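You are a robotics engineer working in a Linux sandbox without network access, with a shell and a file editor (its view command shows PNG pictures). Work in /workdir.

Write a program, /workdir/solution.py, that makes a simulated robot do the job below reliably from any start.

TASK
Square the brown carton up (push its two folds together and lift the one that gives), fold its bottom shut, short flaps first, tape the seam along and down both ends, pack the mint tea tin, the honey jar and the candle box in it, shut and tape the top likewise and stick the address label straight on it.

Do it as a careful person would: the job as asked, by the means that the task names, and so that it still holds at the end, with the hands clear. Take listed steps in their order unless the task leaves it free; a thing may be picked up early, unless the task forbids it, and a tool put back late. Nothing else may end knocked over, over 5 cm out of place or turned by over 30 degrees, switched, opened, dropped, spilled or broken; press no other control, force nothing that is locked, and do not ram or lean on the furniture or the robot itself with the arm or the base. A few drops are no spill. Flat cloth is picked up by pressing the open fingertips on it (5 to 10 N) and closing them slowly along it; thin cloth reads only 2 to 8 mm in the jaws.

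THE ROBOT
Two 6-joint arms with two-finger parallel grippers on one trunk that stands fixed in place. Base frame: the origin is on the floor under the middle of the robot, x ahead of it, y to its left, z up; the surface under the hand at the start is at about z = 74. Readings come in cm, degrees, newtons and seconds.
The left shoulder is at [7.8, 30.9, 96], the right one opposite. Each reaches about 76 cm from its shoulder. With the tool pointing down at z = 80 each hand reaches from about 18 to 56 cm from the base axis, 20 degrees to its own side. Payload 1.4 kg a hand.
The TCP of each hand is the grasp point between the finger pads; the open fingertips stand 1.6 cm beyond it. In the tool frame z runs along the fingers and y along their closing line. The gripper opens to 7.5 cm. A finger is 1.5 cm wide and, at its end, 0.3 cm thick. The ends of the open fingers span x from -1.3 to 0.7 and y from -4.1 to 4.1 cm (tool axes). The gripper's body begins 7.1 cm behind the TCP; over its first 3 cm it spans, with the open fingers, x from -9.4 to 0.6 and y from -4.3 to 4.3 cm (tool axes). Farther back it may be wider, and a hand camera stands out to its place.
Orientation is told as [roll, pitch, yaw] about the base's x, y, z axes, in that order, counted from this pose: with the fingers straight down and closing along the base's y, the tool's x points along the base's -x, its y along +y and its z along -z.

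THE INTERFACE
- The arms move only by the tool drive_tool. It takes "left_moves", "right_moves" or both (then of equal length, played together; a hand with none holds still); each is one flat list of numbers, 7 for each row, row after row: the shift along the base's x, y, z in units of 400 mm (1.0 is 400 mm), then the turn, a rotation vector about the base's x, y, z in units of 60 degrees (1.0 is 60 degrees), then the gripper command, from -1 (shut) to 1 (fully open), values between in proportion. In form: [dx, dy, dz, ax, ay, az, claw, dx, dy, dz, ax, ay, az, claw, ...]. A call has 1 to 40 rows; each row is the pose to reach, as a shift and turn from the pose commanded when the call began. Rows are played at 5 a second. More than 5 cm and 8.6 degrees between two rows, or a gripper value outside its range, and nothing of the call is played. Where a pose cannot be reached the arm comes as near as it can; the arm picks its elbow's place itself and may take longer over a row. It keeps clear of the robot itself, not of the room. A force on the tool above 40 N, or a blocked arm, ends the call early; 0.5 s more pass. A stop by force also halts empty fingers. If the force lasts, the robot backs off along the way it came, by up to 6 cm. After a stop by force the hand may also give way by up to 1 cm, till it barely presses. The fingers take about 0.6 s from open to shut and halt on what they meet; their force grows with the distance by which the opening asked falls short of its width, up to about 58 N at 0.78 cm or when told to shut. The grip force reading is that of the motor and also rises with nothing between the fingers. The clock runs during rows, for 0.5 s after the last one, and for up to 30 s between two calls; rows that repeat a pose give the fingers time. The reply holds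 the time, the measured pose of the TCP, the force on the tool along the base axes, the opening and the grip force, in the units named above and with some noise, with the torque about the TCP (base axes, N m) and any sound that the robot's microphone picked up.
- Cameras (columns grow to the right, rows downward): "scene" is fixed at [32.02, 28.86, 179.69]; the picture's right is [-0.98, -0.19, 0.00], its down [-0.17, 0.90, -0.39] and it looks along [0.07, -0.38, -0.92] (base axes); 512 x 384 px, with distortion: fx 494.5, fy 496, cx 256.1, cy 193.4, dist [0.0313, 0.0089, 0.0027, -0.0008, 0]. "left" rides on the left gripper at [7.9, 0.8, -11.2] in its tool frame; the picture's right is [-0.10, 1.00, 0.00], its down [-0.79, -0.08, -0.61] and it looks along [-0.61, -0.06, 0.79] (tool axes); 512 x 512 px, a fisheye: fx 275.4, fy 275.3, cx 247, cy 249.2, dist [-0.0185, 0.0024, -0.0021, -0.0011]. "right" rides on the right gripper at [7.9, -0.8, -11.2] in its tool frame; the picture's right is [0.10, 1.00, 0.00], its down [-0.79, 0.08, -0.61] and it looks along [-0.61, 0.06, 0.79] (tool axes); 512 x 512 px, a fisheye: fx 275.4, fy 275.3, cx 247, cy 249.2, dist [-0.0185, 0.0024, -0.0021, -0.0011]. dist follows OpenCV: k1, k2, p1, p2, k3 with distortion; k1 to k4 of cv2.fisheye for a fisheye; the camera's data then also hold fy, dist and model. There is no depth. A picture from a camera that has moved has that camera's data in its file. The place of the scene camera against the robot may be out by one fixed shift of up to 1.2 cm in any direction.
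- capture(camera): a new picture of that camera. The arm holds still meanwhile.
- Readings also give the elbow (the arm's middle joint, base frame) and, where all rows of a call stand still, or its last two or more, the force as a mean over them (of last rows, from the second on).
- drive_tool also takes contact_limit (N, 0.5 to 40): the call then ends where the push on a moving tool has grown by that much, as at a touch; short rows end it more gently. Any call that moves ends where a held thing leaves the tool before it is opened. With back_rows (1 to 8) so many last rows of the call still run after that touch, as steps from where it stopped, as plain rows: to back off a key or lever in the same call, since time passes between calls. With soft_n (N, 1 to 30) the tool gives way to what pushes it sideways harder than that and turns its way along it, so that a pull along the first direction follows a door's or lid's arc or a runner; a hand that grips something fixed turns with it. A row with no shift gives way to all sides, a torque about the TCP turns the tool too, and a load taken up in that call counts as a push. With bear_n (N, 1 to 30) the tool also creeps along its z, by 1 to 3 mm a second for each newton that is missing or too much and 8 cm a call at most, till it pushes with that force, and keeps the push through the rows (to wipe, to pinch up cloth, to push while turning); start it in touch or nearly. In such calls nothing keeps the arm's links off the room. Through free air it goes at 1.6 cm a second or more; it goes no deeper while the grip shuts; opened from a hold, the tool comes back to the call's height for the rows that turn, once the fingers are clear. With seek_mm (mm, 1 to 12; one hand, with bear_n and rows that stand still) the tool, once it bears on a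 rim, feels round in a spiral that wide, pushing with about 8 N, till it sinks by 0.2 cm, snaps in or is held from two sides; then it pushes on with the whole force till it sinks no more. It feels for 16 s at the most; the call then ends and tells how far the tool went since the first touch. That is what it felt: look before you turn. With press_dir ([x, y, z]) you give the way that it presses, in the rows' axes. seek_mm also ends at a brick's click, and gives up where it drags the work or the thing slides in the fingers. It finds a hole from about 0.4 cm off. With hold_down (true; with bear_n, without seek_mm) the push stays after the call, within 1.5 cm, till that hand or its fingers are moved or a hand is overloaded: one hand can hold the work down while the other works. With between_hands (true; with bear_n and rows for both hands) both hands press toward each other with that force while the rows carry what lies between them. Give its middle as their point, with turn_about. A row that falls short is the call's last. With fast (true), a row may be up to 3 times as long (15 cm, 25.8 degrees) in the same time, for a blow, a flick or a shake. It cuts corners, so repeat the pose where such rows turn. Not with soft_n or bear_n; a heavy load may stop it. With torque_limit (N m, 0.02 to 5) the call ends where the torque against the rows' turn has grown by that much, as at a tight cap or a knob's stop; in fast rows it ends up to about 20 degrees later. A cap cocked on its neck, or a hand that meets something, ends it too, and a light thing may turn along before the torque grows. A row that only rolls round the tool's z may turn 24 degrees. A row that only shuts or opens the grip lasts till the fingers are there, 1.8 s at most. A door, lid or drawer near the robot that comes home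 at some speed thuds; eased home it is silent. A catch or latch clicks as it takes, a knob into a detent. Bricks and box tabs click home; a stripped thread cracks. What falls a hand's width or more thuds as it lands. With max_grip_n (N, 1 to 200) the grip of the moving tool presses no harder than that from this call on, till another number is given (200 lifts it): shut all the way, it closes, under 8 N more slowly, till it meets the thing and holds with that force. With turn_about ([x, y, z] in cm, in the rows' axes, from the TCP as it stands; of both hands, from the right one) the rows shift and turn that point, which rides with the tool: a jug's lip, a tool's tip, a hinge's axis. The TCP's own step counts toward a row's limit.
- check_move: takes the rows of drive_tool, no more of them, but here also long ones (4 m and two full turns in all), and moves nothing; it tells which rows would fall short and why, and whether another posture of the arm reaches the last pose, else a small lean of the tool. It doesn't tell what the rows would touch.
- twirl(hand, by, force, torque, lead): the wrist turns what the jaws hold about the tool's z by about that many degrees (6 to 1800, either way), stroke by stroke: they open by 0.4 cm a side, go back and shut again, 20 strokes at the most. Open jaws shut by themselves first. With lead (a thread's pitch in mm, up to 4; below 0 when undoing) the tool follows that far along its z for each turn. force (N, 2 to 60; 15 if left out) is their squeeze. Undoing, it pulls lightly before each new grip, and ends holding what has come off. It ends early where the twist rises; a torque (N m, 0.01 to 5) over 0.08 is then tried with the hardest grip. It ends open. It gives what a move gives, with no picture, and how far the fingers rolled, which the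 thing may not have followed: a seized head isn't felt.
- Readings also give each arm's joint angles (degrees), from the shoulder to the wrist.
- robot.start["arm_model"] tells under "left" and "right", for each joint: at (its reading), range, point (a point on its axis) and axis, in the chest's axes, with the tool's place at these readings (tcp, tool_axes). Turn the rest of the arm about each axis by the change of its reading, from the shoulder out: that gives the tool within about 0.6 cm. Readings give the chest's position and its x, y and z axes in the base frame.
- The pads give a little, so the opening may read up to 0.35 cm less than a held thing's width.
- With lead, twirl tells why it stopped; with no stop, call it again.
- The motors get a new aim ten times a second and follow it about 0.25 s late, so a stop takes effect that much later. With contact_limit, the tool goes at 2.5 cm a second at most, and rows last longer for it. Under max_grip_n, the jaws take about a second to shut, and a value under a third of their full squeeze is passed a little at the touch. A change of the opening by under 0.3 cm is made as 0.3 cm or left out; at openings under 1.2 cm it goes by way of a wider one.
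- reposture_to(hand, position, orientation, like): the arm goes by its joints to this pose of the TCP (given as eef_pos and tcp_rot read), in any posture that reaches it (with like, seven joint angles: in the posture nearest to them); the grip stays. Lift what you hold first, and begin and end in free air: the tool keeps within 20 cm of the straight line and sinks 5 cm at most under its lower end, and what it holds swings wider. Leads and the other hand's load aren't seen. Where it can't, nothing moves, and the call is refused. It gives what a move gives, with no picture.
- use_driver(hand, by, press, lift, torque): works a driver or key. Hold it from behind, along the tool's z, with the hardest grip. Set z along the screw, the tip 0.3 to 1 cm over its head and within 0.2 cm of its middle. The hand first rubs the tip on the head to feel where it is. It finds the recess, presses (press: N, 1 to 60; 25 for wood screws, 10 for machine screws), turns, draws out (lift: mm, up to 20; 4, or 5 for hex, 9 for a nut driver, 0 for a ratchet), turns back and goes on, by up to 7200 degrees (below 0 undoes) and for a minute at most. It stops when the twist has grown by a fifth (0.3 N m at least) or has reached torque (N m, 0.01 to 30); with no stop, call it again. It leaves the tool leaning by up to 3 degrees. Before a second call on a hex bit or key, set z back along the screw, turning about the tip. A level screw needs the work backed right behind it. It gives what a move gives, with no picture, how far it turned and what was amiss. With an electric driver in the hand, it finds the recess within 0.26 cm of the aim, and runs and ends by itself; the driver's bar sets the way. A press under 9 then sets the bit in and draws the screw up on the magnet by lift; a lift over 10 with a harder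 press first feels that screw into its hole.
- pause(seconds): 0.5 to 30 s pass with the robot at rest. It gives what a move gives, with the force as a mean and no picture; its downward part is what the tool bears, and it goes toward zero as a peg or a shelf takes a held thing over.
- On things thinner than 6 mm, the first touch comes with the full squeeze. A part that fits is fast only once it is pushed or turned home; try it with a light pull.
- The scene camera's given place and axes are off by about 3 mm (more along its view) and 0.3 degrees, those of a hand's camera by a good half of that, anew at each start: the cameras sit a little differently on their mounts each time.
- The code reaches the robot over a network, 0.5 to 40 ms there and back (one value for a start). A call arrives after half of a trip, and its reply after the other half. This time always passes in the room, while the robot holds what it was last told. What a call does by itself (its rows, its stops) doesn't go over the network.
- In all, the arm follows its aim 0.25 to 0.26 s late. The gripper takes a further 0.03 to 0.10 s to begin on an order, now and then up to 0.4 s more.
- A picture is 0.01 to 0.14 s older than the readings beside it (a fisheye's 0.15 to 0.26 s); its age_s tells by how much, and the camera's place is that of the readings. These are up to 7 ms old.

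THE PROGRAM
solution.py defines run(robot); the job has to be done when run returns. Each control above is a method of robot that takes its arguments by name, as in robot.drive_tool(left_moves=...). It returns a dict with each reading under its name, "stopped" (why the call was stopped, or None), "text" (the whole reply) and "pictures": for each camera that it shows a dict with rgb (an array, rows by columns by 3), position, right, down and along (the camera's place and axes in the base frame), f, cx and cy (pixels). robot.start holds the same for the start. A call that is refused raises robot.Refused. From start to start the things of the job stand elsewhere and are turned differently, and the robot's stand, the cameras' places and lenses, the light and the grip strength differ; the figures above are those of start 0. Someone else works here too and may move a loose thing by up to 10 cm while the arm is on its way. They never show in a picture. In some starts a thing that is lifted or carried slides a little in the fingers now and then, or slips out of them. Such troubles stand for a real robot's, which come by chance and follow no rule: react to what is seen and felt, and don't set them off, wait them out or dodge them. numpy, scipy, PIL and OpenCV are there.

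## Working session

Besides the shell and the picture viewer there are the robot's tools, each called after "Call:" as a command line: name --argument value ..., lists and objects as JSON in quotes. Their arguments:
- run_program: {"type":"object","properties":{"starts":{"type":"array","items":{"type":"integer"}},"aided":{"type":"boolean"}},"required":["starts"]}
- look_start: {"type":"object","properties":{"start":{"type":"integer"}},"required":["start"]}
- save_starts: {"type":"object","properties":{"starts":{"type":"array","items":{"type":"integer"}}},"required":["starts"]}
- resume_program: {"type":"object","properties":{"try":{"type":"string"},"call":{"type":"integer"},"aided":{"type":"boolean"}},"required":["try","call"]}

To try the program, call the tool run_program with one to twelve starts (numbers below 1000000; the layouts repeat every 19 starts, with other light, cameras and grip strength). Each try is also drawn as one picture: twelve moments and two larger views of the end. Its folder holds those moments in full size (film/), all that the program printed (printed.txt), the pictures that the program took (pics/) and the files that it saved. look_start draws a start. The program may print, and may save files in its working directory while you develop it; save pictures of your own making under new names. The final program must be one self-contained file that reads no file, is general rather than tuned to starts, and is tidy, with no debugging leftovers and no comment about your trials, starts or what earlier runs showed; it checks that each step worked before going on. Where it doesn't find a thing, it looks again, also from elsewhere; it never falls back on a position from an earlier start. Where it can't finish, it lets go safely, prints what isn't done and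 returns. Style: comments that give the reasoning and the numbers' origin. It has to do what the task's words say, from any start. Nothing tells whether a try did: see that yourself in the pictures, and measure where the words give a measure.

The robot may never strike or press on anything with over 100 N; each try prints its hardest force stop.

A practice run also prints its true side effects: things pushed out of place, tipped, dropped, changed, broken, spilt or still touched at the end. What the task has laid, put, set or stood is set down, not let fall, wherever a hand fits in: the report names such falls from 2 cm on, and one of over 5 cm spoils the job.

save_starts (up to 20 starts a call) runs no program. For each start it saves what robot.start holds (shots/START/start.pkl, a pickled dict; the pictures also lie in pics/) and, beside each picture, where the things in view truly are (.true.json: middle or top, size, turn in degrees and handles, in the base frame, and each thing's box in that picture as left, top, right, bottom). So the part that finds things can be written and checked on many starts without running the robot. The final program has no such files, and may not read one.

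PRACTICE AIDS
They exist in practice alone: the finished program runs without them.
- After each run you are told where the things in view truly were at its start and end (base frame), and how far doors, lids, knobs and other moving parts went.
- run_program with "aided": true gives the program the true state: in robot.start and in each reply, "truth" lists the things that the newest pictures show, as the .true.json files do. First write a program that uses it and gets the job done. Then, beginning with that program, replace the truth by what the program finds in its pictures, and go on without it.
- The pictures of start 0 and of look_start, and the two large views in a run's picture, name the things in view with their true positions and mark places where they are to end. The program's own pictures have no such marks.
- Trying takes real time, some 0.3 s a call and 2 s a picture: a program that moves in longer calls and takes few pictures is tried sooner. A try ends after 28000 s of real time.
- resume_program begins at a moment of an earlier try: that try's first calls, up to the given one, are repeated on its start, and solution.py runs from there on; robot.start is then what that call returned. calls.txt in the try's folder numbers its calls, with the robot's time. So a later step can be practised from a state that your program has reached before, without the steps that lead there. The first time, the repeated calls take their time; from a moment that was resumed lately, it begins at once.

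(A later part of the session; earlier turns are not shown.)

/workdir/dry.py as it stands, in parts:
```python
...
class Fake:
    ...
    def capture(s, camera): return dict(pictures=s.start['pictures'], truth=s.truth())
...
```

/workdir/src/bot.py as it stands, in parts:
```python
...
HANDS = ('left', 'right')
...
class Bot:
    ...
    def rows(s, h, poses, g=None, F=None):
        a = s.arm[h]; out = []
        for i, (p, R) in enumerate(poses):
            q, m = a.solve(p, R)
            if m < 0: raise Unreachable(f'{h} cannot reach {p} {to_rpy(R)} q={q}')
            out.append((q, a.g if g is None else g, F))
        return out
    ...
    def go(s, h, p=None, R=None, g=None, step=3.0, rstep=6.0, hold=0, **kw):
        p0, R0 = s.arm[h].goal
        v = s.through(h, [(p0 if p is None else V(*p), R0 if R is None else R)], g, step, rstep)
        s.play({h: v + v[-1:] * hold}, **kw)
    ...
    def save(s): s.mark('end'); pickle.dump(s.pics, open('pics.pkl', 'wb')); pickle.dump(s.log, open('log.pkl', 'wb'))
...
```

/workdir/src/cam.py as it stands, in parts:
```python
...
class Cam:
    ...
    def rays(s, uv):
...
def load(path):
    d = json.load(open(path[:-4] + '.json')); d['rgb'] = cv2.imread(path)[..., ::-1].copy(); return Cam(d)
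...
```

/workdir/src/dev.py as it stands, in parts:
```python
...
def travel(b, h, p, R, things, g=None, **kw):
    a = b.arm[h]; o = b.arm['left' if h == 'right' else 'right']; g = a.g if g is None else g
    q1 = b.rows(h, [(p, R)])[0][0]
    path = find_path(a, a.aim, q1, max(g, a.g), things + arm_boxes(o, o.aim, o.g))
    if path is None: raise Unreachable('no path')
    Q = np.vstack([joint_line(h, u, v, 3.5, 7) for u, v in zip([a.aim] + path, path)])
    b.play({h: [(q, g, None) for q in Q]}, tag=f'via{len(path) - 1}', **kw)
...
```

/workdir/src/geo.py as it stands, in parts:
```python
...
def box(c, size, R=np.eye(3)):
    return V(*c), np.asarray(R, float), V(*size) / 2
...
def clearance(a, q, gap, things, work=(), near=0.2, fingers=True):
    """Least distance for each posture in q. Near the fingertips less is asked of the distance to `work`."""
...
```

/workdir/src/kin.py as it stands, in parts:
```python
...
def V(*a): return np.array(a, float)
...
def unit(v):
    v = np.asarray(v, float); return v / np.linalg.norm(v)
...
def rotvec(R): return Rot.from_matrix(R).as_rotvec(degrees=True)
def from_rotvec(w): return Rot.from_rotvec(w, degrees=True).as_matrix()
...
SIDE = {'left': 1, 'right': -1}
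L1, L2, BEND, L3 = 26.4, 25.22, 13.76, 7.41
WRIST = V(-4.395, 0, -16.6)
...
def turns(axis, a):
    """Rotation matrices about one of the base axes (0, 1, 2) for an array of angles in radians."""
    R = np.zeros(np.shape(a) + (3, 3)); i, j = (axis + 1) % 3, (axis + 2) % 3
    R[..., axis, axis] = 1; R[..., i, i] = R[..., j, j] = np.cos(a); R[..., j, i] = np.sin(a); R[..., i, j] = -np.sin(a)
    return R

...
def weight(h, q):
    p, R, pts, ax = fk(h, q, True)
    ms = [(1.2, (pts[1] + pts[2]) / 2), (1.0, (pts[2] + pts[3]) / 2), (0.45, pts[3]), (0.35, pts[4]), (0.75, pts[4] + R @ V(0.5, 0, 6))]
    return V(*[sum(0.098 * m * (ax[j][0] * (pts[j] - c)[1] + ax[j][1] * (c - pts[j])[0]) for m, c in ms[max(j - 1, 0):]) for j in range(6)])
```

View /workdir/v/a.png

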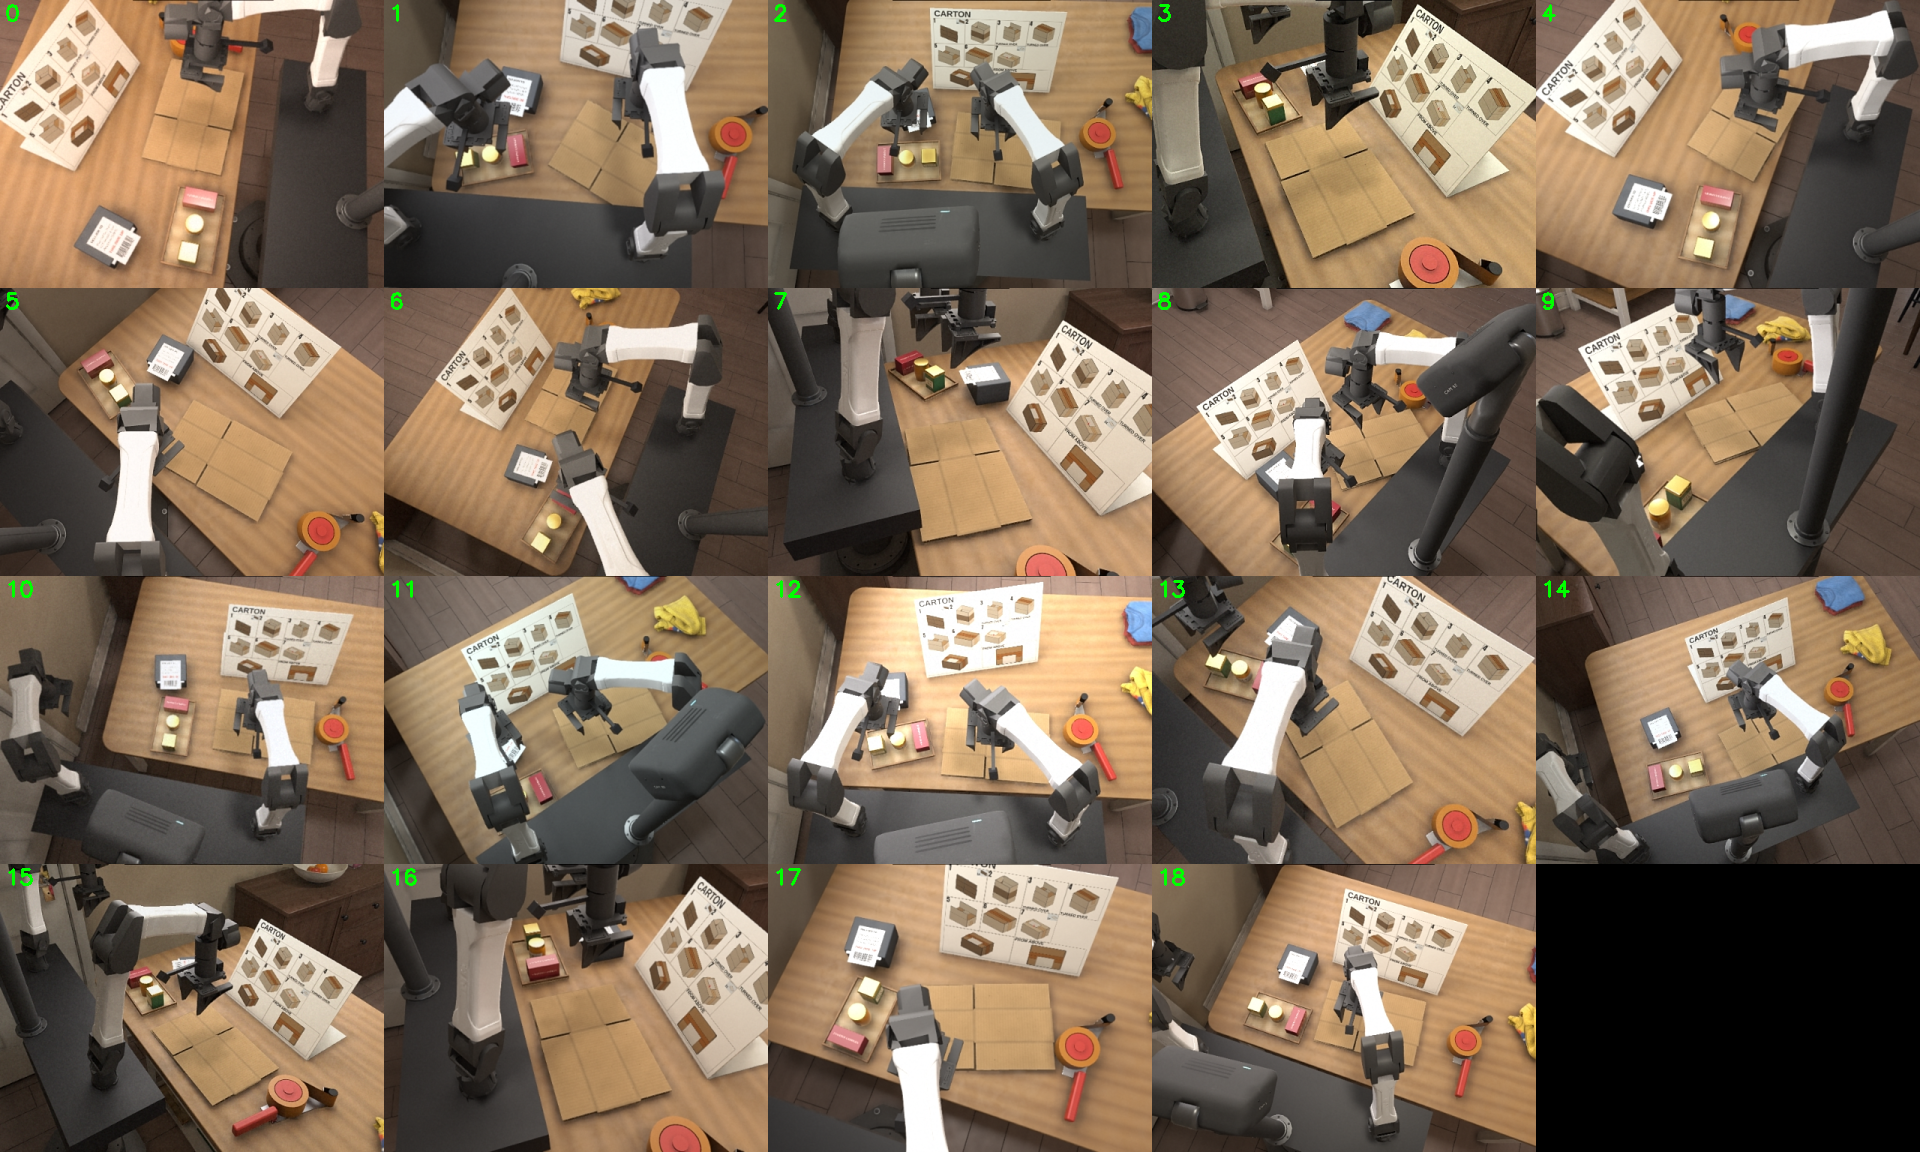

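```bash
cd /workdir && cat > src/exp.py <<'EOF'
from dev import *
ROOM = [box((60, 0, 73), (90, 200, 18)), box((0, 0, 84), (31.6, 90, 8.4)), box((-4.6, 0, 115), (7, 7, 60)), box((-3, 0, 146), (20, 26, 16)), box((62, -17, 87.3), (1, 66, 32.8), rot(Y, 36))]
PARK = {h: fk(h, V(-45, -15, 75, 60, 90, 0)) for h in HANDS}
def views(b, h, n, seed):
    a = b.arm[h]; rng = np.random.default_rng(seed); s = SIDE[h]
    q = rng.uniform((-25, -20, 45, -40, 35, -105), (65, 60, 140, 75, 145, 105), (20000, 6)); p, R = fk(h, q)
    ok = (p[:, 2] > 86) & (p[:, 2] < 104) & (p[:, 0] > 24) & (p[:, 0] < 52) & (R[:, 2, 2] < -0.2) & (p[:, 1] * s > -25)
    q, p, R = q[ok], p[ok], R[ok]; eye = p + R @ V(7.9, 0, -11.2)
    d = V(62, -15, 82) - eye; d /= np.linalg.norm(d, axis=1)[:, None]
    ok = np.einsum('ni,ni->n', R @ unit(V(-0.35, 0, 0.94)), d) > 0.72; q = q[ok]
    q = q[clearance(a, q, 0, ROOM) > 3.5][:n]; out = [a.aim]; q = list(q)
    while q: out.append(q.pop(int(np.argmin([abs(x - out[-1]).max() for x in q]))))
    return out[1:]
def run(robot):
    b = Bot(robot)
    try:
        for h in HANDS: travel(b, h, *PARK[h], ROOM, g=0)
        b.capture('scene')
        for h in HANDS:
            for q in views(b, h, 30, 1):
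                try: travel(b, h, *fk(h, q), ROOM, g=0)
                except (Unreachable, Stopped) as e: print('skip', e); continue
                b.go(h, hold=1); c = b.capture(h); c.dirs = b.arm[h].dirs.copy(); c.cmdq = ik(h, *b.arm[h].cmd)[0]
            travel(b, h, *PARK[h], ROOM)
    finally: b.save()
EOF
sed -i 's/f = Fake(); play/f = Fake(); f.start.setdefault("truth", []); play/' dry.py; time python3 dry.py -v | cut -c1-100 | awk 'NR%12==1 || /skip|DRY|Error/'
```

```text
[1] via0 l 28.6 52.6 123.1 e -0.0 -0.1 1.2 r 1 -2 0 F 0 0 -0
[19] via0 l 50.9 28.0 103.8 e -0.1 0.1 1.5 r 0 -2 -1 F 0 0 -0
[37] via0 l 24.1 -16.7 101.6 e -0.5 -0.0 1.7 r -2 -1 -1 F 0 0 -0
[55] via0 l 37.9 -12.4 87.7 e 0.5 -0.3 -0.3 r -1 -0 -1 F 0 0 -0
[73] via0 l 34.1 2.4 89.1 e -0.0 -0.0 0.6 r -0 -1 -0 F 0 0 -0
[91] via0 l 42.3 38.2 88.5 e -0.2 -0.1 -0.8 r -1 0 -0 F 0 0 -0
[108]  r 29.7 -20.9 93.3 e -0.5 0.1 -0.1 r 1 1 -1 F -1 -0 -0
[126]  r 46.3 -5.2 101.8 e -0.2 -0.0 0.5 r 1 -1 -0 F -1 -0 -0
[144]  r 37.9 -10.9 99.8 e -0.0 -0.0 0.2 r -0 -1 0 F -1 -0 -0
[162]  r 28.3 -26.7 98.7 e -0.6 -0.1 -0.2 r -1 1 -0 F -1 -0 -0
[180]  r 50.0 -29.4 92.7 e -0.1 -0.1 0.4 r 1 -1 -0 F -1 -0 -0
DRY OK
real	0m1.244s
user	0m1.215s
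sys	0m0.109s
```

```bash
cd /workdir && sed -i 's/^PARK = .*/PARK = {h: fk(h, V(-32, -12, 88, 85, 90, 0)) for h in HANDS}/' src/exp.py && sed -i 's/V(-32, -12, 88, 85, 90, 0)/V(-35, -10, 98, 72, 90, 0)/' src/exp.py && python3 dry.py -v | cut -c1-100 | awk 'NR<3 || /skip|DRY|Error/'
```

```text
[1] via0 l 27.1 44.8 104.8 e 0.6 -0.0 0.9 r 1 -2 0 F 0 0 -0
[2] via0 r 27.1 -44.8 104.8 e -0.2 -0.3 -0.0 r -1 -0 0 F -1 -0 -0
DRY OK
```

Call:
run_program --starts '[1,7,12,18]' --aided true

```text
start 1: the program ran to its end; ended at 190 s after 185 calls; force stops 0; side effects: none; picture: runs/078_start1/film.png
truly, at the start (base frame, cm): mint tea tin middle [26.2, 20.3, 78.0], turned -75.0 degrees; brown carton inside top [29.2, -16.3, 81.8], turned -116.0 degrees; honey jar middle [28.1, 13.2, 77.8], turned -75.0 degrees; candle box middle [30.0, 6.0, 77.1], turned 15.0 degrees; address label middle [45.9, 7.9, 81.5], turned -99.0 degrees; brown carton back top flap middle [34.1, -35.4, 75.1], turned to 0.0 degrees (shut 90.0, open 0.0); brown carton front top flap middle [40.7, -22.0, 74.2], turned to 0.0 degrees (shut 90.0, open 0.0); brown carton back wall middle [26.3, -31.6, 75.1], turned to 178.0 degrees (shut 90.0, open 0.0); brown carton left top flap middle [42.0, -18.7, 74.8], turned to 0.0 degrees (shut 90.0, open 0.0); brown carton left wall middle [34.6, -15.0, 74.8], turned to 2.0 degrees (shut 90.0, open 0.0); gift tray middle [28.1, 13.2, 74.7], turned -75.0 degrees; brown carton back bottom flap middle [18.6, -27.7, 75.1], turned to 0.0 degrees (shut 90.0, open 0.0); brown carton front bottom flap middle [25.3, -14.3, 74.2], turned to 0.0 degrees (shut 90.0, open 0.0); brown carton left bottom flap middle [27.2, -11.3, 74.8],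 turned to 0.0 degrees (shut 90.0, open 0.0); label feeder middle [48.5, 7.6, 77.7], turned -99.0 degrees; leaflet middle [67.0, -26.2, 87.3], turned -100.0 degrees
truly, at the end (base frame, cm): brown carton middle [33.0, -18.2, 74.2], turned -116.0 degrees; mint tea tin middle [26.2, 20.3, 78.0], turned -75.0 degrees; brown carton inside top [29.2, -16.3, 81.8], turned -116.0 degrees; honey jar middle [28.1, 13.2, 77.8], turned -75.0 degrees; candle box middle [30.0, 6.0, 77.1], turned 15.0 degrees; address label middle [45.9, 7.9, 81.5], turned -99.0 degrees; brown carton back top flap middle [34.1, -35.4, 75.1], turned to 0.0 degrees (shut 90.0, open 0.0); brown carton back wall middle [26.3, -31.6, 75.1], turned to 178.0 degrees (shut 90.0, open 0.0); red tape gun middle [35.8, -57.3, 76.9], turned -18.0 degrees; brown carton back bottom flap middle [18.6, -27.7, 75.1], turned to 0.0 degrees (shut 90.0, open 0.0); brown carton front top flap middle [40.7, -22.0, 74.2], turned to 0.0 degrees (shut 90.0, open 0.0); brown carton left top flap middle [42.0, -18.7, 74.8], turned to 0.0 degrees (shut 90.0, open 0.0); brown carton left wall middle [34.6, -15.0, 74.8], turned to 2.0 degrees (shut 90.0, open 0.0); brown carton front bottom flap middle [25.3, -14.3, 74.2], turned to 0.0 degrees (shut 90.0, open 0.0); gift tray middle [28.1, 13.2, 74.7], turned -75.0 degrees; brown carton left bottom flap middle [27.2, -11.3, 74.8], turned to 0.0 degrees (shut 90.0, open 0.0)
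truly, parts that move: brown carton back top flap turns from 90 (shut) to 0 (open) degrees: 0 at the start, 0 to 0 on the way, 0 at the end; brown carton front top flap turns from 90 (shut) to 0 (open) degrees: 0 at the start, 0 to 0 on the way, 0 at the end; brown carton back wall turns from 90 (shut) to 0 (open) degrees: 178 at the start, 178 to 178 on the way, 178 at the end; brown carton left top flap turns from 90 (shut) to 0 (open) degrees: 0 at the start, 0 to 0 on the way, 0 at the end; brown carton left wall turns from 90 (shut) to 0 (open) degrees: 2 at the start, 2 to 2 on the way, 2 at the end; brown carton back bottom flap turns from 90 (shut) to 0 (open) degrees: 0 at the start, 0 to 0 on the way, 0 at the end; brown carton front bottom flap turns from 90 (shut) to 0 (open) degrees: 0 at the start, 0 to 0 on the way, 0 at the end; brown carton left bottom flap turns from 90 (shut) to 0 (open) degrees: 0 at the start, 0 to 0 on the way, 0 at the end
wall 223

start 7: the program ran to its end; ended at 195 s after 185 calls; force stops 0; side effects: none; picture: runs/078_start7/film.png
truly, at the start (base frame, cm): brown carton middle [29.7, -19.0, 74.2], turned -93.0 degrees; mint tea tin middle [31.7, 10.4, 78.0], turned 114.0 degrees; brown carton inside top [25.5, -18.7, 81.8], turned -93.0 degrees; honey jar middle [28.8, 17.1, 77.8], turned 114.0 degrees; candle box middle [25.8, 23.9, 77.1], turned -156.0 degrees; address label middle [44.7, 3.8, 81.5], turned -92.0 degrees; gift tray middle [28.8, 17.1, 74.7], turned 114.0 degrees; brown carton left wall middle [29.9, -15.5, 74.8], turned to 2.0 degrees (shut 90.0, open 0.0); brown carton left bottom flap middle [21.7, -15.0, 74.8], turned to 0.0 degrees (shut 90.0, open 0.0); brown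 carton left top flap middle [38.2, -15.9, 74.8], turned to 0.0 degrees (shut 90.0, open 0.0); label feeder middle [47.2, 3.7, 77.7], turned -92.0 degrees; brown carton front bottom flap middle [21.1, -18.5, 74.2], turned to 0.0 degrees (shut 90.0, open 0.0); brown carton front top flap middle [38.4, -19.5, 74.2], turned to 0.0 degrees (shut 90.0, open 0.0); brown carton back wall middle [28.9, -33.9, 75.1], turned to 178.0 degrees (shut 90.0, open 0.0); brown carton back bottom flap middle [20.3, -33.4, 75.1], turned to 0.0 degrees (shut 90.0, open 0.0); brown carton back top flap middle [37.5, -34.4, 75.1], turned to 0.0 degrees (shut 90.0, open 0.0)
truly, at the end (base frame, cm): mint tea tin middle [31.7, 10.4, 78.0], turned 114.0 degrees; brown carton inside top [25.5, -18.7, 81.8], turned -93.0 degrees; honey jar middle [28.8, 17.1, 77.8], turned 114.0 degrees; candle box middle [25.8, 23.9, 77.1], turned -156.0 degrees; address label middle [44.7, 3.8, 81.5], turned -92.0 degrees; brown carton right wall middle [28.7, -37.5, 74.4], turned to 2.0 degrees (shut 90.0, open 0.0); brown carton back wall middle [28.9, -33.9, 75.1], turned to 178.0 degrees (shut 90.0, open 0.0); brown carton right bottom flap middle [20.4, -37.0, 74.4], turned to -0.0 degrees (shut 90.0, open 0.0); brown carton back bottom flap middle [20.3, -33.4, 75.1], turned to 0.0 degrees (shut 90.0, open 0.0); brown carton right top flap middle [36.9, -37.9, 74.4], turned to -0.0 degrees (shut 90.0, open 0.0); brown carton back top flap middle [37.5, -34.4, 75.1], turned to 0.0 degrees (shut 90.0, open 0.0); red tape gun middle [32.8, -60.2, 76.9], turned 9.0 degrees; brown carton front bottom flap middle [21.1, -18.5, 74.2], turned to 0.0 degrees (shut 90.0, open 0.0); brown carton front top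 flap middle [38.4, -19.5, 74.2], turned to 0.0 degrees (shut 90.0, open 0.0); gift tray middle [28.8, 17.1, 74.7], turned 114.0 degrees; brown carton left wall middle [29.9, -15.5, 74.8], turned to 2.0 degrees (shut 90.0, open 0.0)
truly, parts that move: brown carton left wall turns from 90 (shut) to 0 (open) degrees: 2 at the start, 2 to 2 on the way, 2 at the end; brown carton left bottom flap turns from 90 (shut) to 0 (open) degrees: 0 at the start, 0 to 0 on the way, 0 at the end; brown carton left top flap turns from 90 (shut) to 0 (open) degrees: 0 at the start, 0 to 0 on the way, 0 at the end; brown carton front bottom flap turns from 90 (shut) to 0 (open) degrees: 0 at the start, 0 to 0 on the way, 0 at the end; brown carton front top flap turns from 90 (shut) to 0 (open) degrees: 0 at the start, 0 to 0 on the way, 0 at the end; brown carton back wall turns from 90 (shut) to 0 (open) degrees: 178 at the start, 178 to 178 on the way, 178 at the end; brown carton back bottom flap turns from 90 (shut) to 0 (open) degrees: 0 at the start, 0 to 0 on the way, 0 at the end; brown carton back top flap turns from 90 (shut) to 0 (open) degrees: 0 at the start, 0 to 0 on the way, 0 at the end
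wall 228

start 12: the program ran to its end; ended at 192 s after 185 calls; force stops 0; side effects: none; picture: runs/078_start12/film.png
truly, at the start (base frame, cm): brown carton middle [35.8, -4.8, 74.2], turned -92.0 degrees; mint tea tin middle [32.3, 28.3, 78.0], turned -75.0 degrees; brown carton inside top [31.6, -4.6, 81.8], turned -92.0 degrees; honey jar middle [34.3, 21.2, 77.8], turned -75.0 degrees; candle box middle [36.2, 14.1, 77.1], turned 15.0 degrees; address label middle [49.5, 25.7, 81.5], turned -84.0 degrees; gift tray middle [34.3, 21.2, 74.7], turned -75.0 degrees; brown carton front bottom flap middle [27.1, -4.4, 74.2], turned to 0.0 degrees (shut 90.0, open 0.0); brown carton left bottom flap middle [27.7, -1.0, 74.8], turned to 0.0 degrees (shut 90.0, open 0.0); brown carton back bottom flap middle [26.6, -19.4, 75.1], turned to 0.0 degrees (shut 90.0, open 0.0); brown carton left wall middle [35.9, -1.3, 74.8], turned to 2.0 degrees (shut 90.0, open 0.0); label feeder middle [52.1, 26.0, 77.7], turned -84.0 degrees; brown carton back wall middle [35.2, -19.8, 75.1], turned to 178.0 degrees (shut 90.0, open 0.0); brown carton left top flap middle [44.1, -1.6, 74.8], turned to 0.0 degrees (shut 90.0, open 0.0); brown carton front top flap middle [44.4, -5.1, 74.2], turned to 0.0 degrees (shut 90.0, open 0.0); brown carton back top flap middle [43.8, -20.1, 75.1], turned to 0.0 degrees (shut 90.0, open 0.0)
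truly, at the end (base frame, cm): mint tea tin middle [32.3, 28.3, 78.0], turned -75.0 degrees; brown carton inside top [31.6, -4.6, 81.8], turned -92.0 degrees; honey jar middle [34.3, 21.2, 77.8], turned -75.0 degrees; candle box middle [36.2, 14.1, 77.1], turned 15.0 degrees; address label middle [49.5, 25.7, 81.5], turned -84.0 degrees; red tape gun middle [37.8, -43.3, 76.9], turned 23.0 degrees; brown carton right bottom flap middle [26.8, -23.0, 74.4], turned to -0.0 degrees (shut 90.0, open 0.0); brown carton right wall middle [35.1, -23.3, 74.4], turned to 2.0 degrees (shut 90.0, open 0.0); brown carton back bottom flap middle [26.6, -19.4, 75.1], turned to 0.0 degrees (shut 90.0, open 0.0); gift tray middle [34.3, 21.2, 74.7], turned -75.0 degrees; brown carton back wall middle [35.2, -19.8, 75.1], turned to 178.0 degrees (shut 90.0, open 0.0); brown carton right top flap middle [43.3, -23.6, 74.4], turned to -0.0 degrees (shut 90.0, open 0.0); brown carton back top flap middle [43.8, -20.1, 75.1], turned to 0.0 degrees (shut 90.0, open 0.0); label feeder middle [52.1, 26.0, 77.7], turned -84.0 degrees
truly, parts that move: brown carton front bottom flap turns from 90 (shut) to 0 (open) degrees: 0 at the start, 0 to 0 on the way, 0 at the end; brown carton left bottom flap turns from 90 (shut) to 0 (open) degrees: 0 at the start, 0 to 0 on the way, 0 at the end; brown carton back bottom flap turns from 90 (shut) to 0 (open) degrees: 0 at the start, 0 to 0 on the way, 0 at the end; brown carton left wall turns from 90 (shut) to 0 (open) degrees: 2 at the start, 2 to 2 on the way, 2 at the end; brown carton back wall turns from 90 (shut) to 0 (open) degrees: 178 at the start, 178 to 178 on the way, 178 at the end; brown carton left top flap turns from 90 (shut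) to 0 (open) degrees: 0 at the start, 0 to 0 on the way, 0 at the end; brown carton front top flap turns from 90 (shut) to 0 (open) degrees: 0 at the start, 0 to 0 on the way, 0 at the end; brown carton back top flap turns from 90 (shut) to 0 (open) degrees: 0 at the start, 0 to 0 on the way, 0 at the end
wall 226

start 18: the program ran to its end; ended at 189 s after 185 calls; force stops 0; side effects: none; picture: runs/078_start18/film.png
truly, at the start (base frame, cm): brown carton middle [40.7, -8.1, 74.2], turned -85.0 degrees; mint tea tin middle [31.5, 24.4, 78.0], turned -90.0 degrees; brown carton inside top [36.5, -8.5, 81.8], turned -85.0 degrees; honey jar middle [31.5, 17.0, 77.8], turned -90.0 degrees; candle box middle [31.5, 9.6, 77.1], turned 0.0 degrees; address label middle [49.4, 17.0, 81.5], turned -90.0 degrees; brown carton front bottom flap middle [32.1, -8.8, 74.2], turned to 0.0 degrees (shut 90.0, open 0.0); brown carton left bottom flap middle [32.2, -5.3, 74.8], turned to 0.0 degrees (shut 90.0, open 0.0); brown carton left wall middle [40.4, -4.6, 74.8], turned to 2.0 degrees (shut 90.0, open 0.0); brown carton back bottom flap middle [33.3, -23.8, 75.1], turned to 0.0 degrees (shut 90.0, open 0.0); brown carton back wall middle [41.9, -23.1, 75.1], turned to 178.0 degrees (shut 90.0, open 0.0); brown carton left top flap middle [48.7, -4.0, 74.8], turned to 0.0 degrees (shut 90.0, open 0.0); brown carton front top flap middle [49.3, -7.4, 74.2], turned to 0.0 degrees (shut 90.0, open 0.0); brown carton back top flap middle [50.5, -22.4, 75.1], turned to 0.0 degrees (shut 90.0, open 0.0); gift tray middle [31.5, 17.0, 74.7], turned -90.0 degrees; leaflet middle [69.0, -15.0, 87.3], turned -90.0 degrees
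truly, at the end (base frame, cm): brown carton middle [40.7, -8.1, 74.2], turned -85.0 degrees; mint tea tin middle [31.5, 24.4, 78.0], turned -90.0 degrees; brown carton inside top [36.5, -8.5, 81.8], turned -85.0 degrees; honey jar middle [31.5, 17.0, 77.8], turned -90.0 degrees; candle box middle [31.5, 9.6, 77.1], turned 0.0 degrees; address label middle [49.4, 17.0, 81.5], turned -90.0 degrees; red tape gun middle [40.6, -50.0, 76.9], turned 0.0 degrees; brown carton back bottom flap middle [33.3, -23.8, 75.1], turned to 0.0 degrees (shut 90.0, open 0.0); brown carton back wall middle [41.9, -23.1, 75.1], turned to 178.0 degrees (shut 90.0, open 0.0); gift tray middle [31.5, 17.0, 74.7], turned -90.0 degrees; brown carton back top flap middle [50.5, -22.4, 75.1], turned to 0.0 degrees (shut 90.0, open 0.0); brown carton front bottom flap middle [32.1, -8.8, 74.2], turned to 0.0 degrees (shut 90.0, open 0.0)
truly, parts that move: brown carton front bottom flap turns from 90 (shut) to 0 (open) degrees: 0 at the start, 0 to 0 on the way, 0 at the end; brown carton left bottom flap turns from 90 (shut) to 0 (open) degrees: 0 at the start, 0 to 0 on the way, 0 at the end; brown carton left wall turns from 90 (shut) to 0 (open) degrees: 2 at the start, 2 to 2 on the way, 2 at the end; brown carton back bottom flap turns from 90 (shut) to 0 (open) degrees: 0 at the start, 0 to 0 on the way, 0 at the end; brown carton back wall turns from 90 (shut) to 0 (open) degrees: 178 at the start, 178 to 178 on the way, 178 at the end; brown carton left top flap turns from 90 (shut) to 0 (open) degrees: 0 at the start, 0 to 0 on the way, 0 at the end; brown carton front top flap turns from 90 (shut) to 0 (open) degrees: 0 at the start, 0 to 0 on the way, 0 at the end; brown carton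 back top flap turns from 90 (shut) to 0 (open) degrees: 0 at the start, 0 to 0 on the way, 0 at the end
wall 223
```

```bash
cd /workdir && python3 - <<'EOF'
import sys,pickle; sys.path.insert(0,'src')
from bot import *
import cv2
P=pickle.load(open('runs/078_start7/pics.pkl','rb'))
med=[np.median([c.rgb for c in P if c.name==h],0).astype(np.uint8) for h in HANDS]
med=[cv2.convertScaleAbs(m,alpha=1.5) for m in med]
for m in med:
    for k in range(0,512,50): m[k,::4]=m[::4,k]=(0,255,0)
row=np.hstack([cv2.resize(c.rgb,(256,256),interpolation=cv2.INTER_AREA) for c in P[1::10]])
top=np.hstack(med+[P[25].rgb])
cv2.imwrite('v/a.png',np.vstack([top,row])[...,::-1])
EOF
```

```text
(no output)
```

View /workdir/v/a.png

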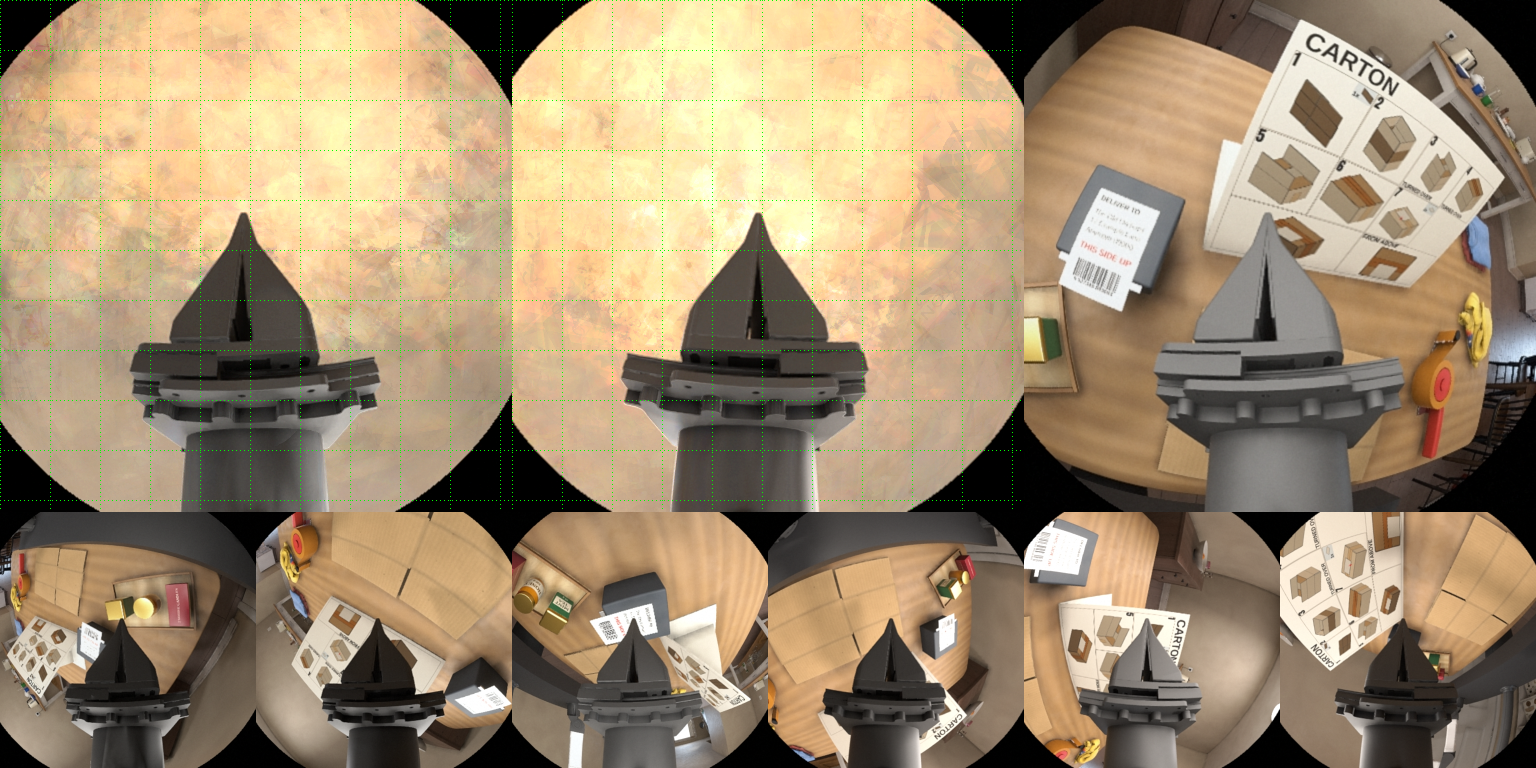

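```bash
cd /workdir && cat > ba.py <<'EOF'
import sys,pickle,time,os; sys.path.insert(0,'src')
from bot import *
import cv2
from scipy.optimize import least_squares
HAND=np.array([(245,200),(272,243),(316,298),(330,335),(388,338),(388,422),(338,457),(338,512),(156,512),(156,457),(104,422),(104,338),(162,335),(176,295),(218,243)])
MASK=cv2.fillPoly(cv2.circle(np.zeros((512,512),np.uint8),(247,249),292,255,-1),[HAND],0)
def features(c):
    g=cv2.cvtColor(c.rgb,cv2.COLOR_RGB2GRAY)
    k,d=cv2.SIFT_create(1200,contrastThreshold=0.02,enable_precise_upscale=True).detectAndCompute(g,MASK if c.fish else None)
    d=np.sqrt(d/d.sum(1,keepdims=True)); uv=np.array([x.pt for x in k])
    return c.rays(uv)@c.R,d,uv
def match(F):
    out=[]
    for i in range(len(F)):
        for j in range(i):
            S=F[i][1]@F[j][1].T; k=S.argmax(1); r=np.arange(len(k)); s1=S[r,k]; mutual=S.argmax(0)[k]==r; S[r,k]=0; s2=S.max(1)
            ok=mutual&(1-s1<0.6*(1-s2))
            if ok.sum()>=8: out.append(np.c_[np.full(ok.sum(),i),np.full(ok.sum(),j),F[i][0][ok],F[j][0][k[ok]]])
    return np.vstack(out)
def data(run):
    C=pickle.load(open(f'runs/{run}/pics.pkl','rb')); f=f'/tmp/m_{run}.npy'
    if not os.path.exists(f):
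        t=time.time(); F=[features(c) for c in C]; t1=time.time(); np.save(f,match(F)); print('sift',t1-t,'match',time.time()-t1,np.mean([len(x[0]) for x in F]))
    return C,np.load(f)
SIG=dict(off=(6,6),t=(3,3),cam=(3,0.2),camp=(3,0.2),sag=(6,1),back=(6,0.3),rb=(2,1),gain=(6,2),link=(3,0.3),sin=(12,0.5),tilt=(6,0.5))
def chain(h,q,d):
    s=SIDE[h]; q=np.radians(q); T=np.radians(d['tilt'])
    A=from_rotvec(np.r_[d['rb'],0])@turns(2,-s*q[:,0]); p=V(6,30*s,96)+d['t']+2*A[...,0]
    A=A@turns(0,T[0])@turns(1,q[:,1]); p=p+A[...,2]*(L1+d['link'][0])
    A=A@turns(0,T[1])@turns(2,T[2])@turns(1,q[:,2]-np.radians(BEND)); p=p+A[...,2]*(L2+d['link'][1])
    A=A@turns(0,T[3])@turns(2,T[4])@turns(1,q[:,3]+np.radians(BEND)); p=p+A[...,2]*(L3+d['link'][2])
    R=A@turns(0,-s*(q[:,4]-np.pi/2))@turns(1,T[5])@turns(2,-s*q[:,5])
    return p-R@WRIST,R
class Model:
    def __init__(s,C,use):
        s.C=C; s.use=use; s.idx={h:[i for i,c in enumerate(C) if c.name==h] for h in HANDS}
        s.Q={h:np.array([C[i].q for i in s.idx[h]]) for h in HANDS}; s.G={h:np.array([weight(h,q) for q in s.Q[h]]) for h in HANDS}
        s.D={h:np.array([C[i].dirs for i in s.idx[h]]) for h in HANDS}
        s.sig=np.r_[[0.8]*3,[0.3]*3,np.tile(np.concatenate([[SIG[k][1]]*SIG[k][0] for k in use]),2)]; s.x=np.zeros(len(s.sig))
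    def un(s,x):
        out={}; i=6
        for h in HANDS:
            out[h]=d={k:np.zeros(n) for k,(n,_) in SIG.items()}
            for k in s.use: d[k]=x[i:i+SIG[k][0]]; i+=SIG[k][0]
        return out
    def tcp(s,h,d):
        q=s.Q[h]; r=np.radians(q)
        return chain(h,q+d['off']+d['sag']*s.G[h]+d['back']*s.D[h]+d['gain']*(q-V(0,20,90,50,90,0))/100+d['sin'][:6]*np.sin(2*r)+d['sin'][6:]*np.cos(2*r),d)
    def poses(s,x):
        P=np.tile(s.C[0].p+x[:3],(len(s.C),1)); R=np.tile(from_rotvec(x[3:6])@s.C[0].R,(len(s.C),1,1))
        for h,d in s.un(x).items():
            p,r=s.tcp(h,d); m=s.C[s.idx[h][0]].mount; P[s.idx[h]]=p+r@(m[0]+d['camp']); R[s.idx[h]]=r@from_rotvec(d['cam'])@m[1]
        return P,R
def epi(P,R,M,full=False):
    i,j=M[:,0].astype(int),M[:,1].astype(int); a=np.einsum('nij,nj->ni',R[i],M[:,2:5]); b=np.einsum('nij,nj->ni',R[j],M[:,5:8]); t=P[j]-P[i]
    ta,tb=np.cross(t,a),np.cross(t,b); e=(ta*b).sum(1)/np.sqrt((ta*ta).sum(1)+(tb*tb).sum(1)+1e-6)*275
    if not full: return e
    n=np.cross(a,b); nn=(n*n).sum(1)+1e-9; da,db=(tb*n).sum(1)/nn,(ta*n).sum(1)/nn
    return e,P[i]+a*da[:,None],np.minimum(da,db)
def solve(m,M,scales=(30,15,8,4,2,1,0.7,0.7)):
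    x=m.x
    for s in scales:
        for it in range(2):
            e=epi(*m.poses(x),M); w=1/(1+(e/s)**2)/s*0.3; J=np.array([(epi(*m.poses(x+d),M)-e)/1e-3 for d in np.eye(len(x))*1e-3]).T*w[:,None]
            x=x-np.linalg.solve(J.T@J+np.diag(m.sig**-2),J.T@(e*w)+x/m.sig**2)
    m.x=x; e=epi(*m.poses(x),M); return e
def free(P,R,M):
    P,R=P.copy(),R.copy(); P0,R0=P.copy(),R.copy(); n=len(P); i,j=M[:,0].astype(int),M[:,1].astype(int); import scipy.sparse as sp
    for s in (2,1,0.7,0.5,0.5,0.5,0.5):
        e=epi(P,R,M); w=1/(1+(e/s)**2)/s*0.5; rows=[];cols=[];vals=[]; k=np.arange(len(M))
        for side,ix in ((0,i),(1,j)):
            MM=M.copy(); MM[:,side]+=n
            for c in range(6):
                d=np.eye(6)[c]*1e-3; rows.append(k); cols.append(ix*6+c); vals.append(w*(epi(np.vstack([P,P+d[:3]]),np.vstack([R,from_rotvec(d[3:])@R]),MM)-e)/1e-3)
        J=sp.csr_matrix((np.concatenate(vals),(np.concatenate(rows),np.concatenate(cols))),shape=(len(M),6*n)); cur=np.c_[P-P0,rotvec(R@R0.transpose(0,2,1))].ravel()
        H=(J.T@J).toarray()+np.eye(6*n); d=-np.linalg.solve(H,J.T@(e*w)+cur).reshape(n,6); P+=d[:,:3]; R=from_rotvec(d[:,3:])@R
    return P,R,epi(P,R,M),np.sqrt(np.diag(np.linalg.inv(H))).reshape(n,6)
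if __name__=='__main__':
    for run in sys.argv[1:]:
        C,M=data(run); print(run,len(M)); M=M[::max(1,len(M)//12000)]
        m=Model(C,['off','t','cam','camp']); t=time.time(); e=solve(m,M); print('  time %.1f'%(time.time()-t),'inl',[(abs(e)<k).mean().round(2) for k in (0.5,1,2,5)],'scene',m.x[:6])
        for h,d in m.un(m.x).items(): print('  ',h,*[f'{k}={d[k]}' for k in m.use])
        P,R=m.poses(m.x); P1,R1,e,sd=free(P,R,M); print('  free inl',[(abs(e)<k).mean().round(2) for k in (0.5,1,2,5)],'sd',np.median(sd,0))
        print('  dev',(P1-P).std(0),rotvec(R1@R.transpose(0,2,1)).std(0)); pickle.dump((m.x,P1,R1,sd),open(f'/tmp/free_{run}.pkl','wb'))
EOF
python3 ba.py 078_start18 078_start1 078_start7 078_start12
```

```text
sift 2.694132089614868 match 1.8879883289337158 655.5081967213115
078_start18 99511
  time 1.2 inl [np.float64(0.24), np.float64(0.43), np.float64(0.64), np.float64(0.77)] scene [-0.27  0.01  0.03 -0.01  0.08 -0.  ]
   left off=[ 0.07  0.81 -0.74  2.58  0.27 -2.83] t=[0.53 0.32 0.54] cam=[ 0.05 -0.03 -0.04] camp=[ 0.03  0.21 -0.36]
   right off=[ 0.06 -0.   -0.09 10.1  -2.25 -1.97] t=[ 3.31 -0.47 -1.04] cam=[ 0.03 -0.11  0.02] camp=[ 0.07 -0.12 -0.39]
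  free inl [np.float64(0.6), np.float64(0.71), np.float64(0.75), np.float64(0.78)] sd [0.18 0.2  0.2  0.18 0.24 0.2 ]
  dev [0.36 0.14 0.29] [0.22 0.42 0.21]
sift 3.532160520553589 match 2.076864719390869 717.8196721311475
078_start1 102421
  time 1.2 inl [np.float64(0.36), np.float64(0.57), np.float64(0.71), np.float64(0.76)] scene [-0.18 -0.02 -0.1  -0.01  0.07  0.  ]
   left off=[-0.18  1.04 -0.94  2.96 -0.74  0.75] t=[0.9  0.22 0.6 ] cam=[-0.22 -0.2  -0.06] camp=[-0.08  0.26 -0.  ]
   right off=[ 0.37  0.79 -0.09  4.06  1.8   0.64] t=[1.65 0.1  0.86] cam=[-0.05 -0.3   0.  ] camp=[ 0.02 -0.01 -0.23]
  free inl [np.float64(0.6), np.float64(0.69), np.float64(0.73), np.float64(0.76)] sd [0.17 0.19 0.18 0.17 0.19 0.17]
  dev [0.11 0.14 0.09] [0.17 0.16 0.17]
sift 3.37190842628479 match 1.696199893951416 743.8852459016393
078_start7 84972
  time 1.1 inl [np.float64(0.28), np.float64(0.48), np.float64(0.66), np.float64(0.71)] scene [-0.12 -0.05  0.03  0.02  0.02  0.02]
   left off=[-0.45  1.05 -1.06  3.   -1.04 -1.34] t=[ 0.3   0.55 -0.17] cam=[ 0.04 -0.15 -0.03] camp=[-0.12  0.15 -0.04]
   right off=[ 0.11  0.68  0.12  4.01 -0.65  1.03] t=[ 1.36  0.1  -0.18] cam=[ 0.15 -0.09 -0.03] camp=[ 0.09  0.14 -0.42]
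  free inl [np.float64(0.55), np.float64(0.64), np.float64(0.68), np.float64(0.71)] sd [0.17 0.19 0.17 0.17 0.19 0.17]
  dev [0.12 0.11 0.09] [0.21 0.17 0.16]
sift 3.2771599292755127 match 1.8842787742614746 770.7868852459017
078_start12 122798
  time 1.1 inl [np.float64(0.4), np.float64(0.64), np.float64(0.79), np.float64(0.82)] scene [-0.01 -0.06 -0.13 -0.02  0.01 -0.01]
   left off=[ 0.42  0.3  -0.3  -2.07  1.73 -4.11] t=[-0.48  0.19  1.1 ] cam=[-0.03 -0.1  -0.03] camp=[-0.13  0.13 -0.14]
   right off=[ 0.26 -0.14  0.38  0.26  1.69  2.55] t=[0.57 0.64 0.78] cam=[ 0.02 -0.2   0.01] camp=[ 0.18 -0.07 -0.45]
  free inl [np.float64(0.66), np.float64(0.75), np.float64(0.8), np.float64(0.82)] sd [0.18 0.2  0.19 0.18 0.22 0.18]
  dev [0.12 0.11 0.12] [0.14 0.18 0.15]
```

```bash
cd /workdir && cat > ba2.py <<'EOF'
from ba import *
import ba
SIG['camp']=(3,3); SIG['link']=(3,2); SIG['cam']=(3,2)
base=['off','t']
for use in ([],['cam'],['camp'],['sag'],['back'],['rb'],['gain'],['link'],['sin'],['tilt'],['sag','back'],['sag','back','link'],['sag','back','camp'],['sag','back','gain']):
    out=[]
    for run in ('078_start18','078_start1','078_start7','078_start12'):
        C,M=data(run); x,P1,R1,sd=pickle.load(open(f'/tmp/free_{run}.pkl','rb')); m=Model(C,base+use)
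        def f(x):
            P,R=m.poses(x); return np.r_[np.c_[(P-P1)/0.1,rotvec(R@R1.transpose(0,2,1))/0.15][1:].ravel(),x/m.sig]
        s=least_squares(f,m.x,loss='soft_l1',f_scale=2); r=s.fun[:360].reshape(2,30,6)
        out.append(' '.join('%.2f/%.2f'%(np.sqrt((v[:,:3]**2).sum(1).mean())*.1,np.sqrt((v[:,3:]**2).sum(1).mean())*.15) for v in r))
        if use in (['sag','back'],) or (run=='078_start18' and len(use)==1):
            for h,d in m.un(s.x).items():
                if h=='right' or len(use)>1: print('       ',run,h,*[f'{k}={d[k]}' for k in m.use])
    print(use,' | '.join(out))
EOF
python3 ba2.py | cut -c1-220
```

```text
[] 0.28/0.32 0.56/0.44 | 0.27/0.42 0.16/0.37 | 0.25/0.32 0.22/0.35 | 0.26/0.26 0.25/0.35
        078_start18 right off=[ 0.07  0.32 -0.38 10.4  -2.32 -2.02] t=[ 3.27 -0.61 -0.5 ] cam=[ 0.09 -0.07  0.25]
['cam'] 0.19/0.31 0.55/0.43 | 0.20/0.26 0.14/0.25 | 0.21/0.29 0.18/0.29 | 0.22/0.24 0.25/0.25
        078_start18 right off=[ 0.05 -0.32  0.03 10.63 -2.29 -1.78] t=[ 3.69 -0.42 -1.05] camp=[-0.03 -0.03 -0.53]
['camp'] 0.18/0.31 0.55/0.45 | 0.16/0.41 0.14/0.37 | 0.17/0.31 0.14/0.35 | 0.13/0.26 0.14/0.35
        078_start18 right off=[ 0.07  0.17  0.03 10.2  -2.32 -1.77] t=[ 3.3  -0.62 -0.52] sag=[ 0.    0.01 -0.08  0.59  1.16 -0.77]
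['sag'] 0.27/0.29 0.55/0.36 | 0.27/0.31 0.16/0.32 | 0.25/0.23 0.21/0.29 | 0.25/0.21 0.24/0.26
        078_start18 right off=[ 0.08  0.44 -0.52 10.42 -2.3  -1.78] t=[ 3.2  -0.64 -0.53] back=[-0.18 -0.14 -0.15 -0.07 -0.13 -0.03]
['back'] 0.28/0.28 0.52/0.40 | 0.27/0.36 0.15/0.34 | 0.24/0.24 0.21/0.31 | 0.24/0.20 0.25/0.31
        078_start18 right off=[ 0.06  0.12 -0.41 10.34 -2.38 -1.76] t=[ 3.26 -0.65 -0.47] rb=[-0.21  0.25]
['rb'] 0.28/0.28 0.56/0.42 | 0.27/0.41 0.16/0.37 | 0.25/0.29 0.20/0.33 | 0.26/0.26 0.25/0.34
        078_start18 right off=[ 0.05  0.12 -0.17 10.32 -2.31 -1.76] t=[ 3.32 -0.61 -0.52] gain=[ 0.13 -0.37 -0.59 -0.82 -0.73  0.06]
['gain'] 0.27/0.32 0.54/0.36 | 0.27/0.33 0.15/0.32 | 0.25/0.25 0.21/0.31 | 0.26/0.22 0.24/0.28
        078_start18 right off=[ 0.04  0.12 -0.77 10.97 -2.3  -1.82] t=[ 3.23 -0.62 -0.42] link=[-0.64  0.26 -0.37]
['link'] 0.22/0.32 0.51/0.44 | 0.26/0.42 0.15/0.37 | 0.23/0.32 0.20/0.35 | 0.25/0.26 0.23/0.35
        078_start18 right off=[ 0.16 -0.06  0.28 10.18 -2.32 -1.75] t=[ 3.34 -0.6  -0.45] sin=[-0.06 -0.04  0.44  0.08  0.29 -0.04 -0.19  0.33  0.37  0.39  0.01  0.11]
['sin'] 0.26/0.31 0.54/0.33 | 0.26/0.34 0.15/0.32 | 0.24/0.25 0.21/0.29 | 0.25/0.22 0.24/0.27
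        078_start18 right off=[-0.06  0.32 -0.13 10.19 -2.37 -1.74] t=[ 3.21 -0.39 -0.4 ] tilt=[ 0.21 -0.13 -0.25 -0.33 -0.25 -0.05]
['tilt'] 0.28/0.31 0.54/0.43 | 0.27/0.41 0.16/0.36 | 0.25/0.32 0.22/0.34 | 0.26/0.25 0.24/0.34
        078_start18 left off=[-0.03  0.64 -0.88  1.68  0.53 -3.04] t=[0.3  0.44 0.8 ] sag=[ 0.    0.04  0.11  0.18 -0.44 -0.24] back=[-0.01 -0.06 -0.02  0.01 -0.15 -0.06]
        078_start18 right off=[ 0.1   0.29  0.02 10.28 -2.31 -1.75] t=[ 3.23 -0.65 -0.56] sag=[-0.    0.01 -0.11  0.55  1.1  -0.58] back=[-0.17 -0.11 -0.11 -0.06 -0.05 -0.02]
        078_start1 left off=[-0.25  0.74  0.02  1.73 -0.55  0.73] t=[1.01 0.17 0.9 ] sag=[ 0.    0.04 -0.04  0.78  0.47 -0.25] back=[-0.07 -0.03  0.    0.03 -0.16 -0.08]
        078_start1 right off=[ 0.29  0.54 -0.66  4.08  1.86  0.56] t=[1.44 0.11 0.92] sag=[ 0.    0.05  0.03  0.35  0.64 -0.88] back=[-0.08 -0.07  0.02  0.   -0.05 -0.08]
        078_start7 left off=[-0.56  0.93 -0.67  2.16 -1.06 -1.42] t=[0.31 0.53 0.16] sag=[-0.    0.04  0.01  0.32  0.95  0.06] back=[-0.13 -0.1  -0.01 -0.04 -0.07 -0.06]
        078_start7 right off=[ 0.18  0.75 -0.47  4.49 -0.45  1.11] t=[ 1.   -0.   -0.14] sag=[-0.    0.02 -0.06  0.57  0.64  0.  ] back=[-0.12 -0.03 -0.01 -0.04 -0.04 -0.05]
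        078_start12 left off=[ 0.4   0.11 -0.14 -2.58  1.79 -4.15] t=[-0.51  0.26  1.23] sag=[-0.    0.03  0.    0.32  0.08 -0.23] back=[-0.11 -0.03 -0.02 -0.02 -0.12 -0.08]
        078_start12 right off=[ 0.35 -0.34 -0.23  0.45  1.71  2.73] t=[0.29 0.44 1.  ] sag=[ 0.    0.02  0.04  0.5   0.73 -0.54] back=[-0.08 -0.02  0.   -0.05 -0.03 -0.06]
['sag', 'back'] 0.27/0.25 0.52/0.33 | 0.26/0.28 0.15/0.29 | 0.23/0.18 0.20/0.26 | 0.24/0.17 0.24/0.23
['sag', 'back', 'link'] 0.20/0.25 0.48/0.33 | 0.25/0.28 0.13/0.28 | 0.20/0.17 0.19/0.25 | 0.23/0.16 0.23/0.23
['sag', 'back', 'camp'] 0.17/0.25 0.52/0.32 | 0.15/0.27 0.13/0.29 | 0.16/0.17 0.10/0.24 | 0.13/0.16 0.12/0.23
['sag', 'back', 'gain'] 0.23/0.25 0.52/0.32 | 0.25/0.28 0.14/0.26 | 0.21/0.17 0.19/0.24 | 0.23/0.16 0.24/0.21
```

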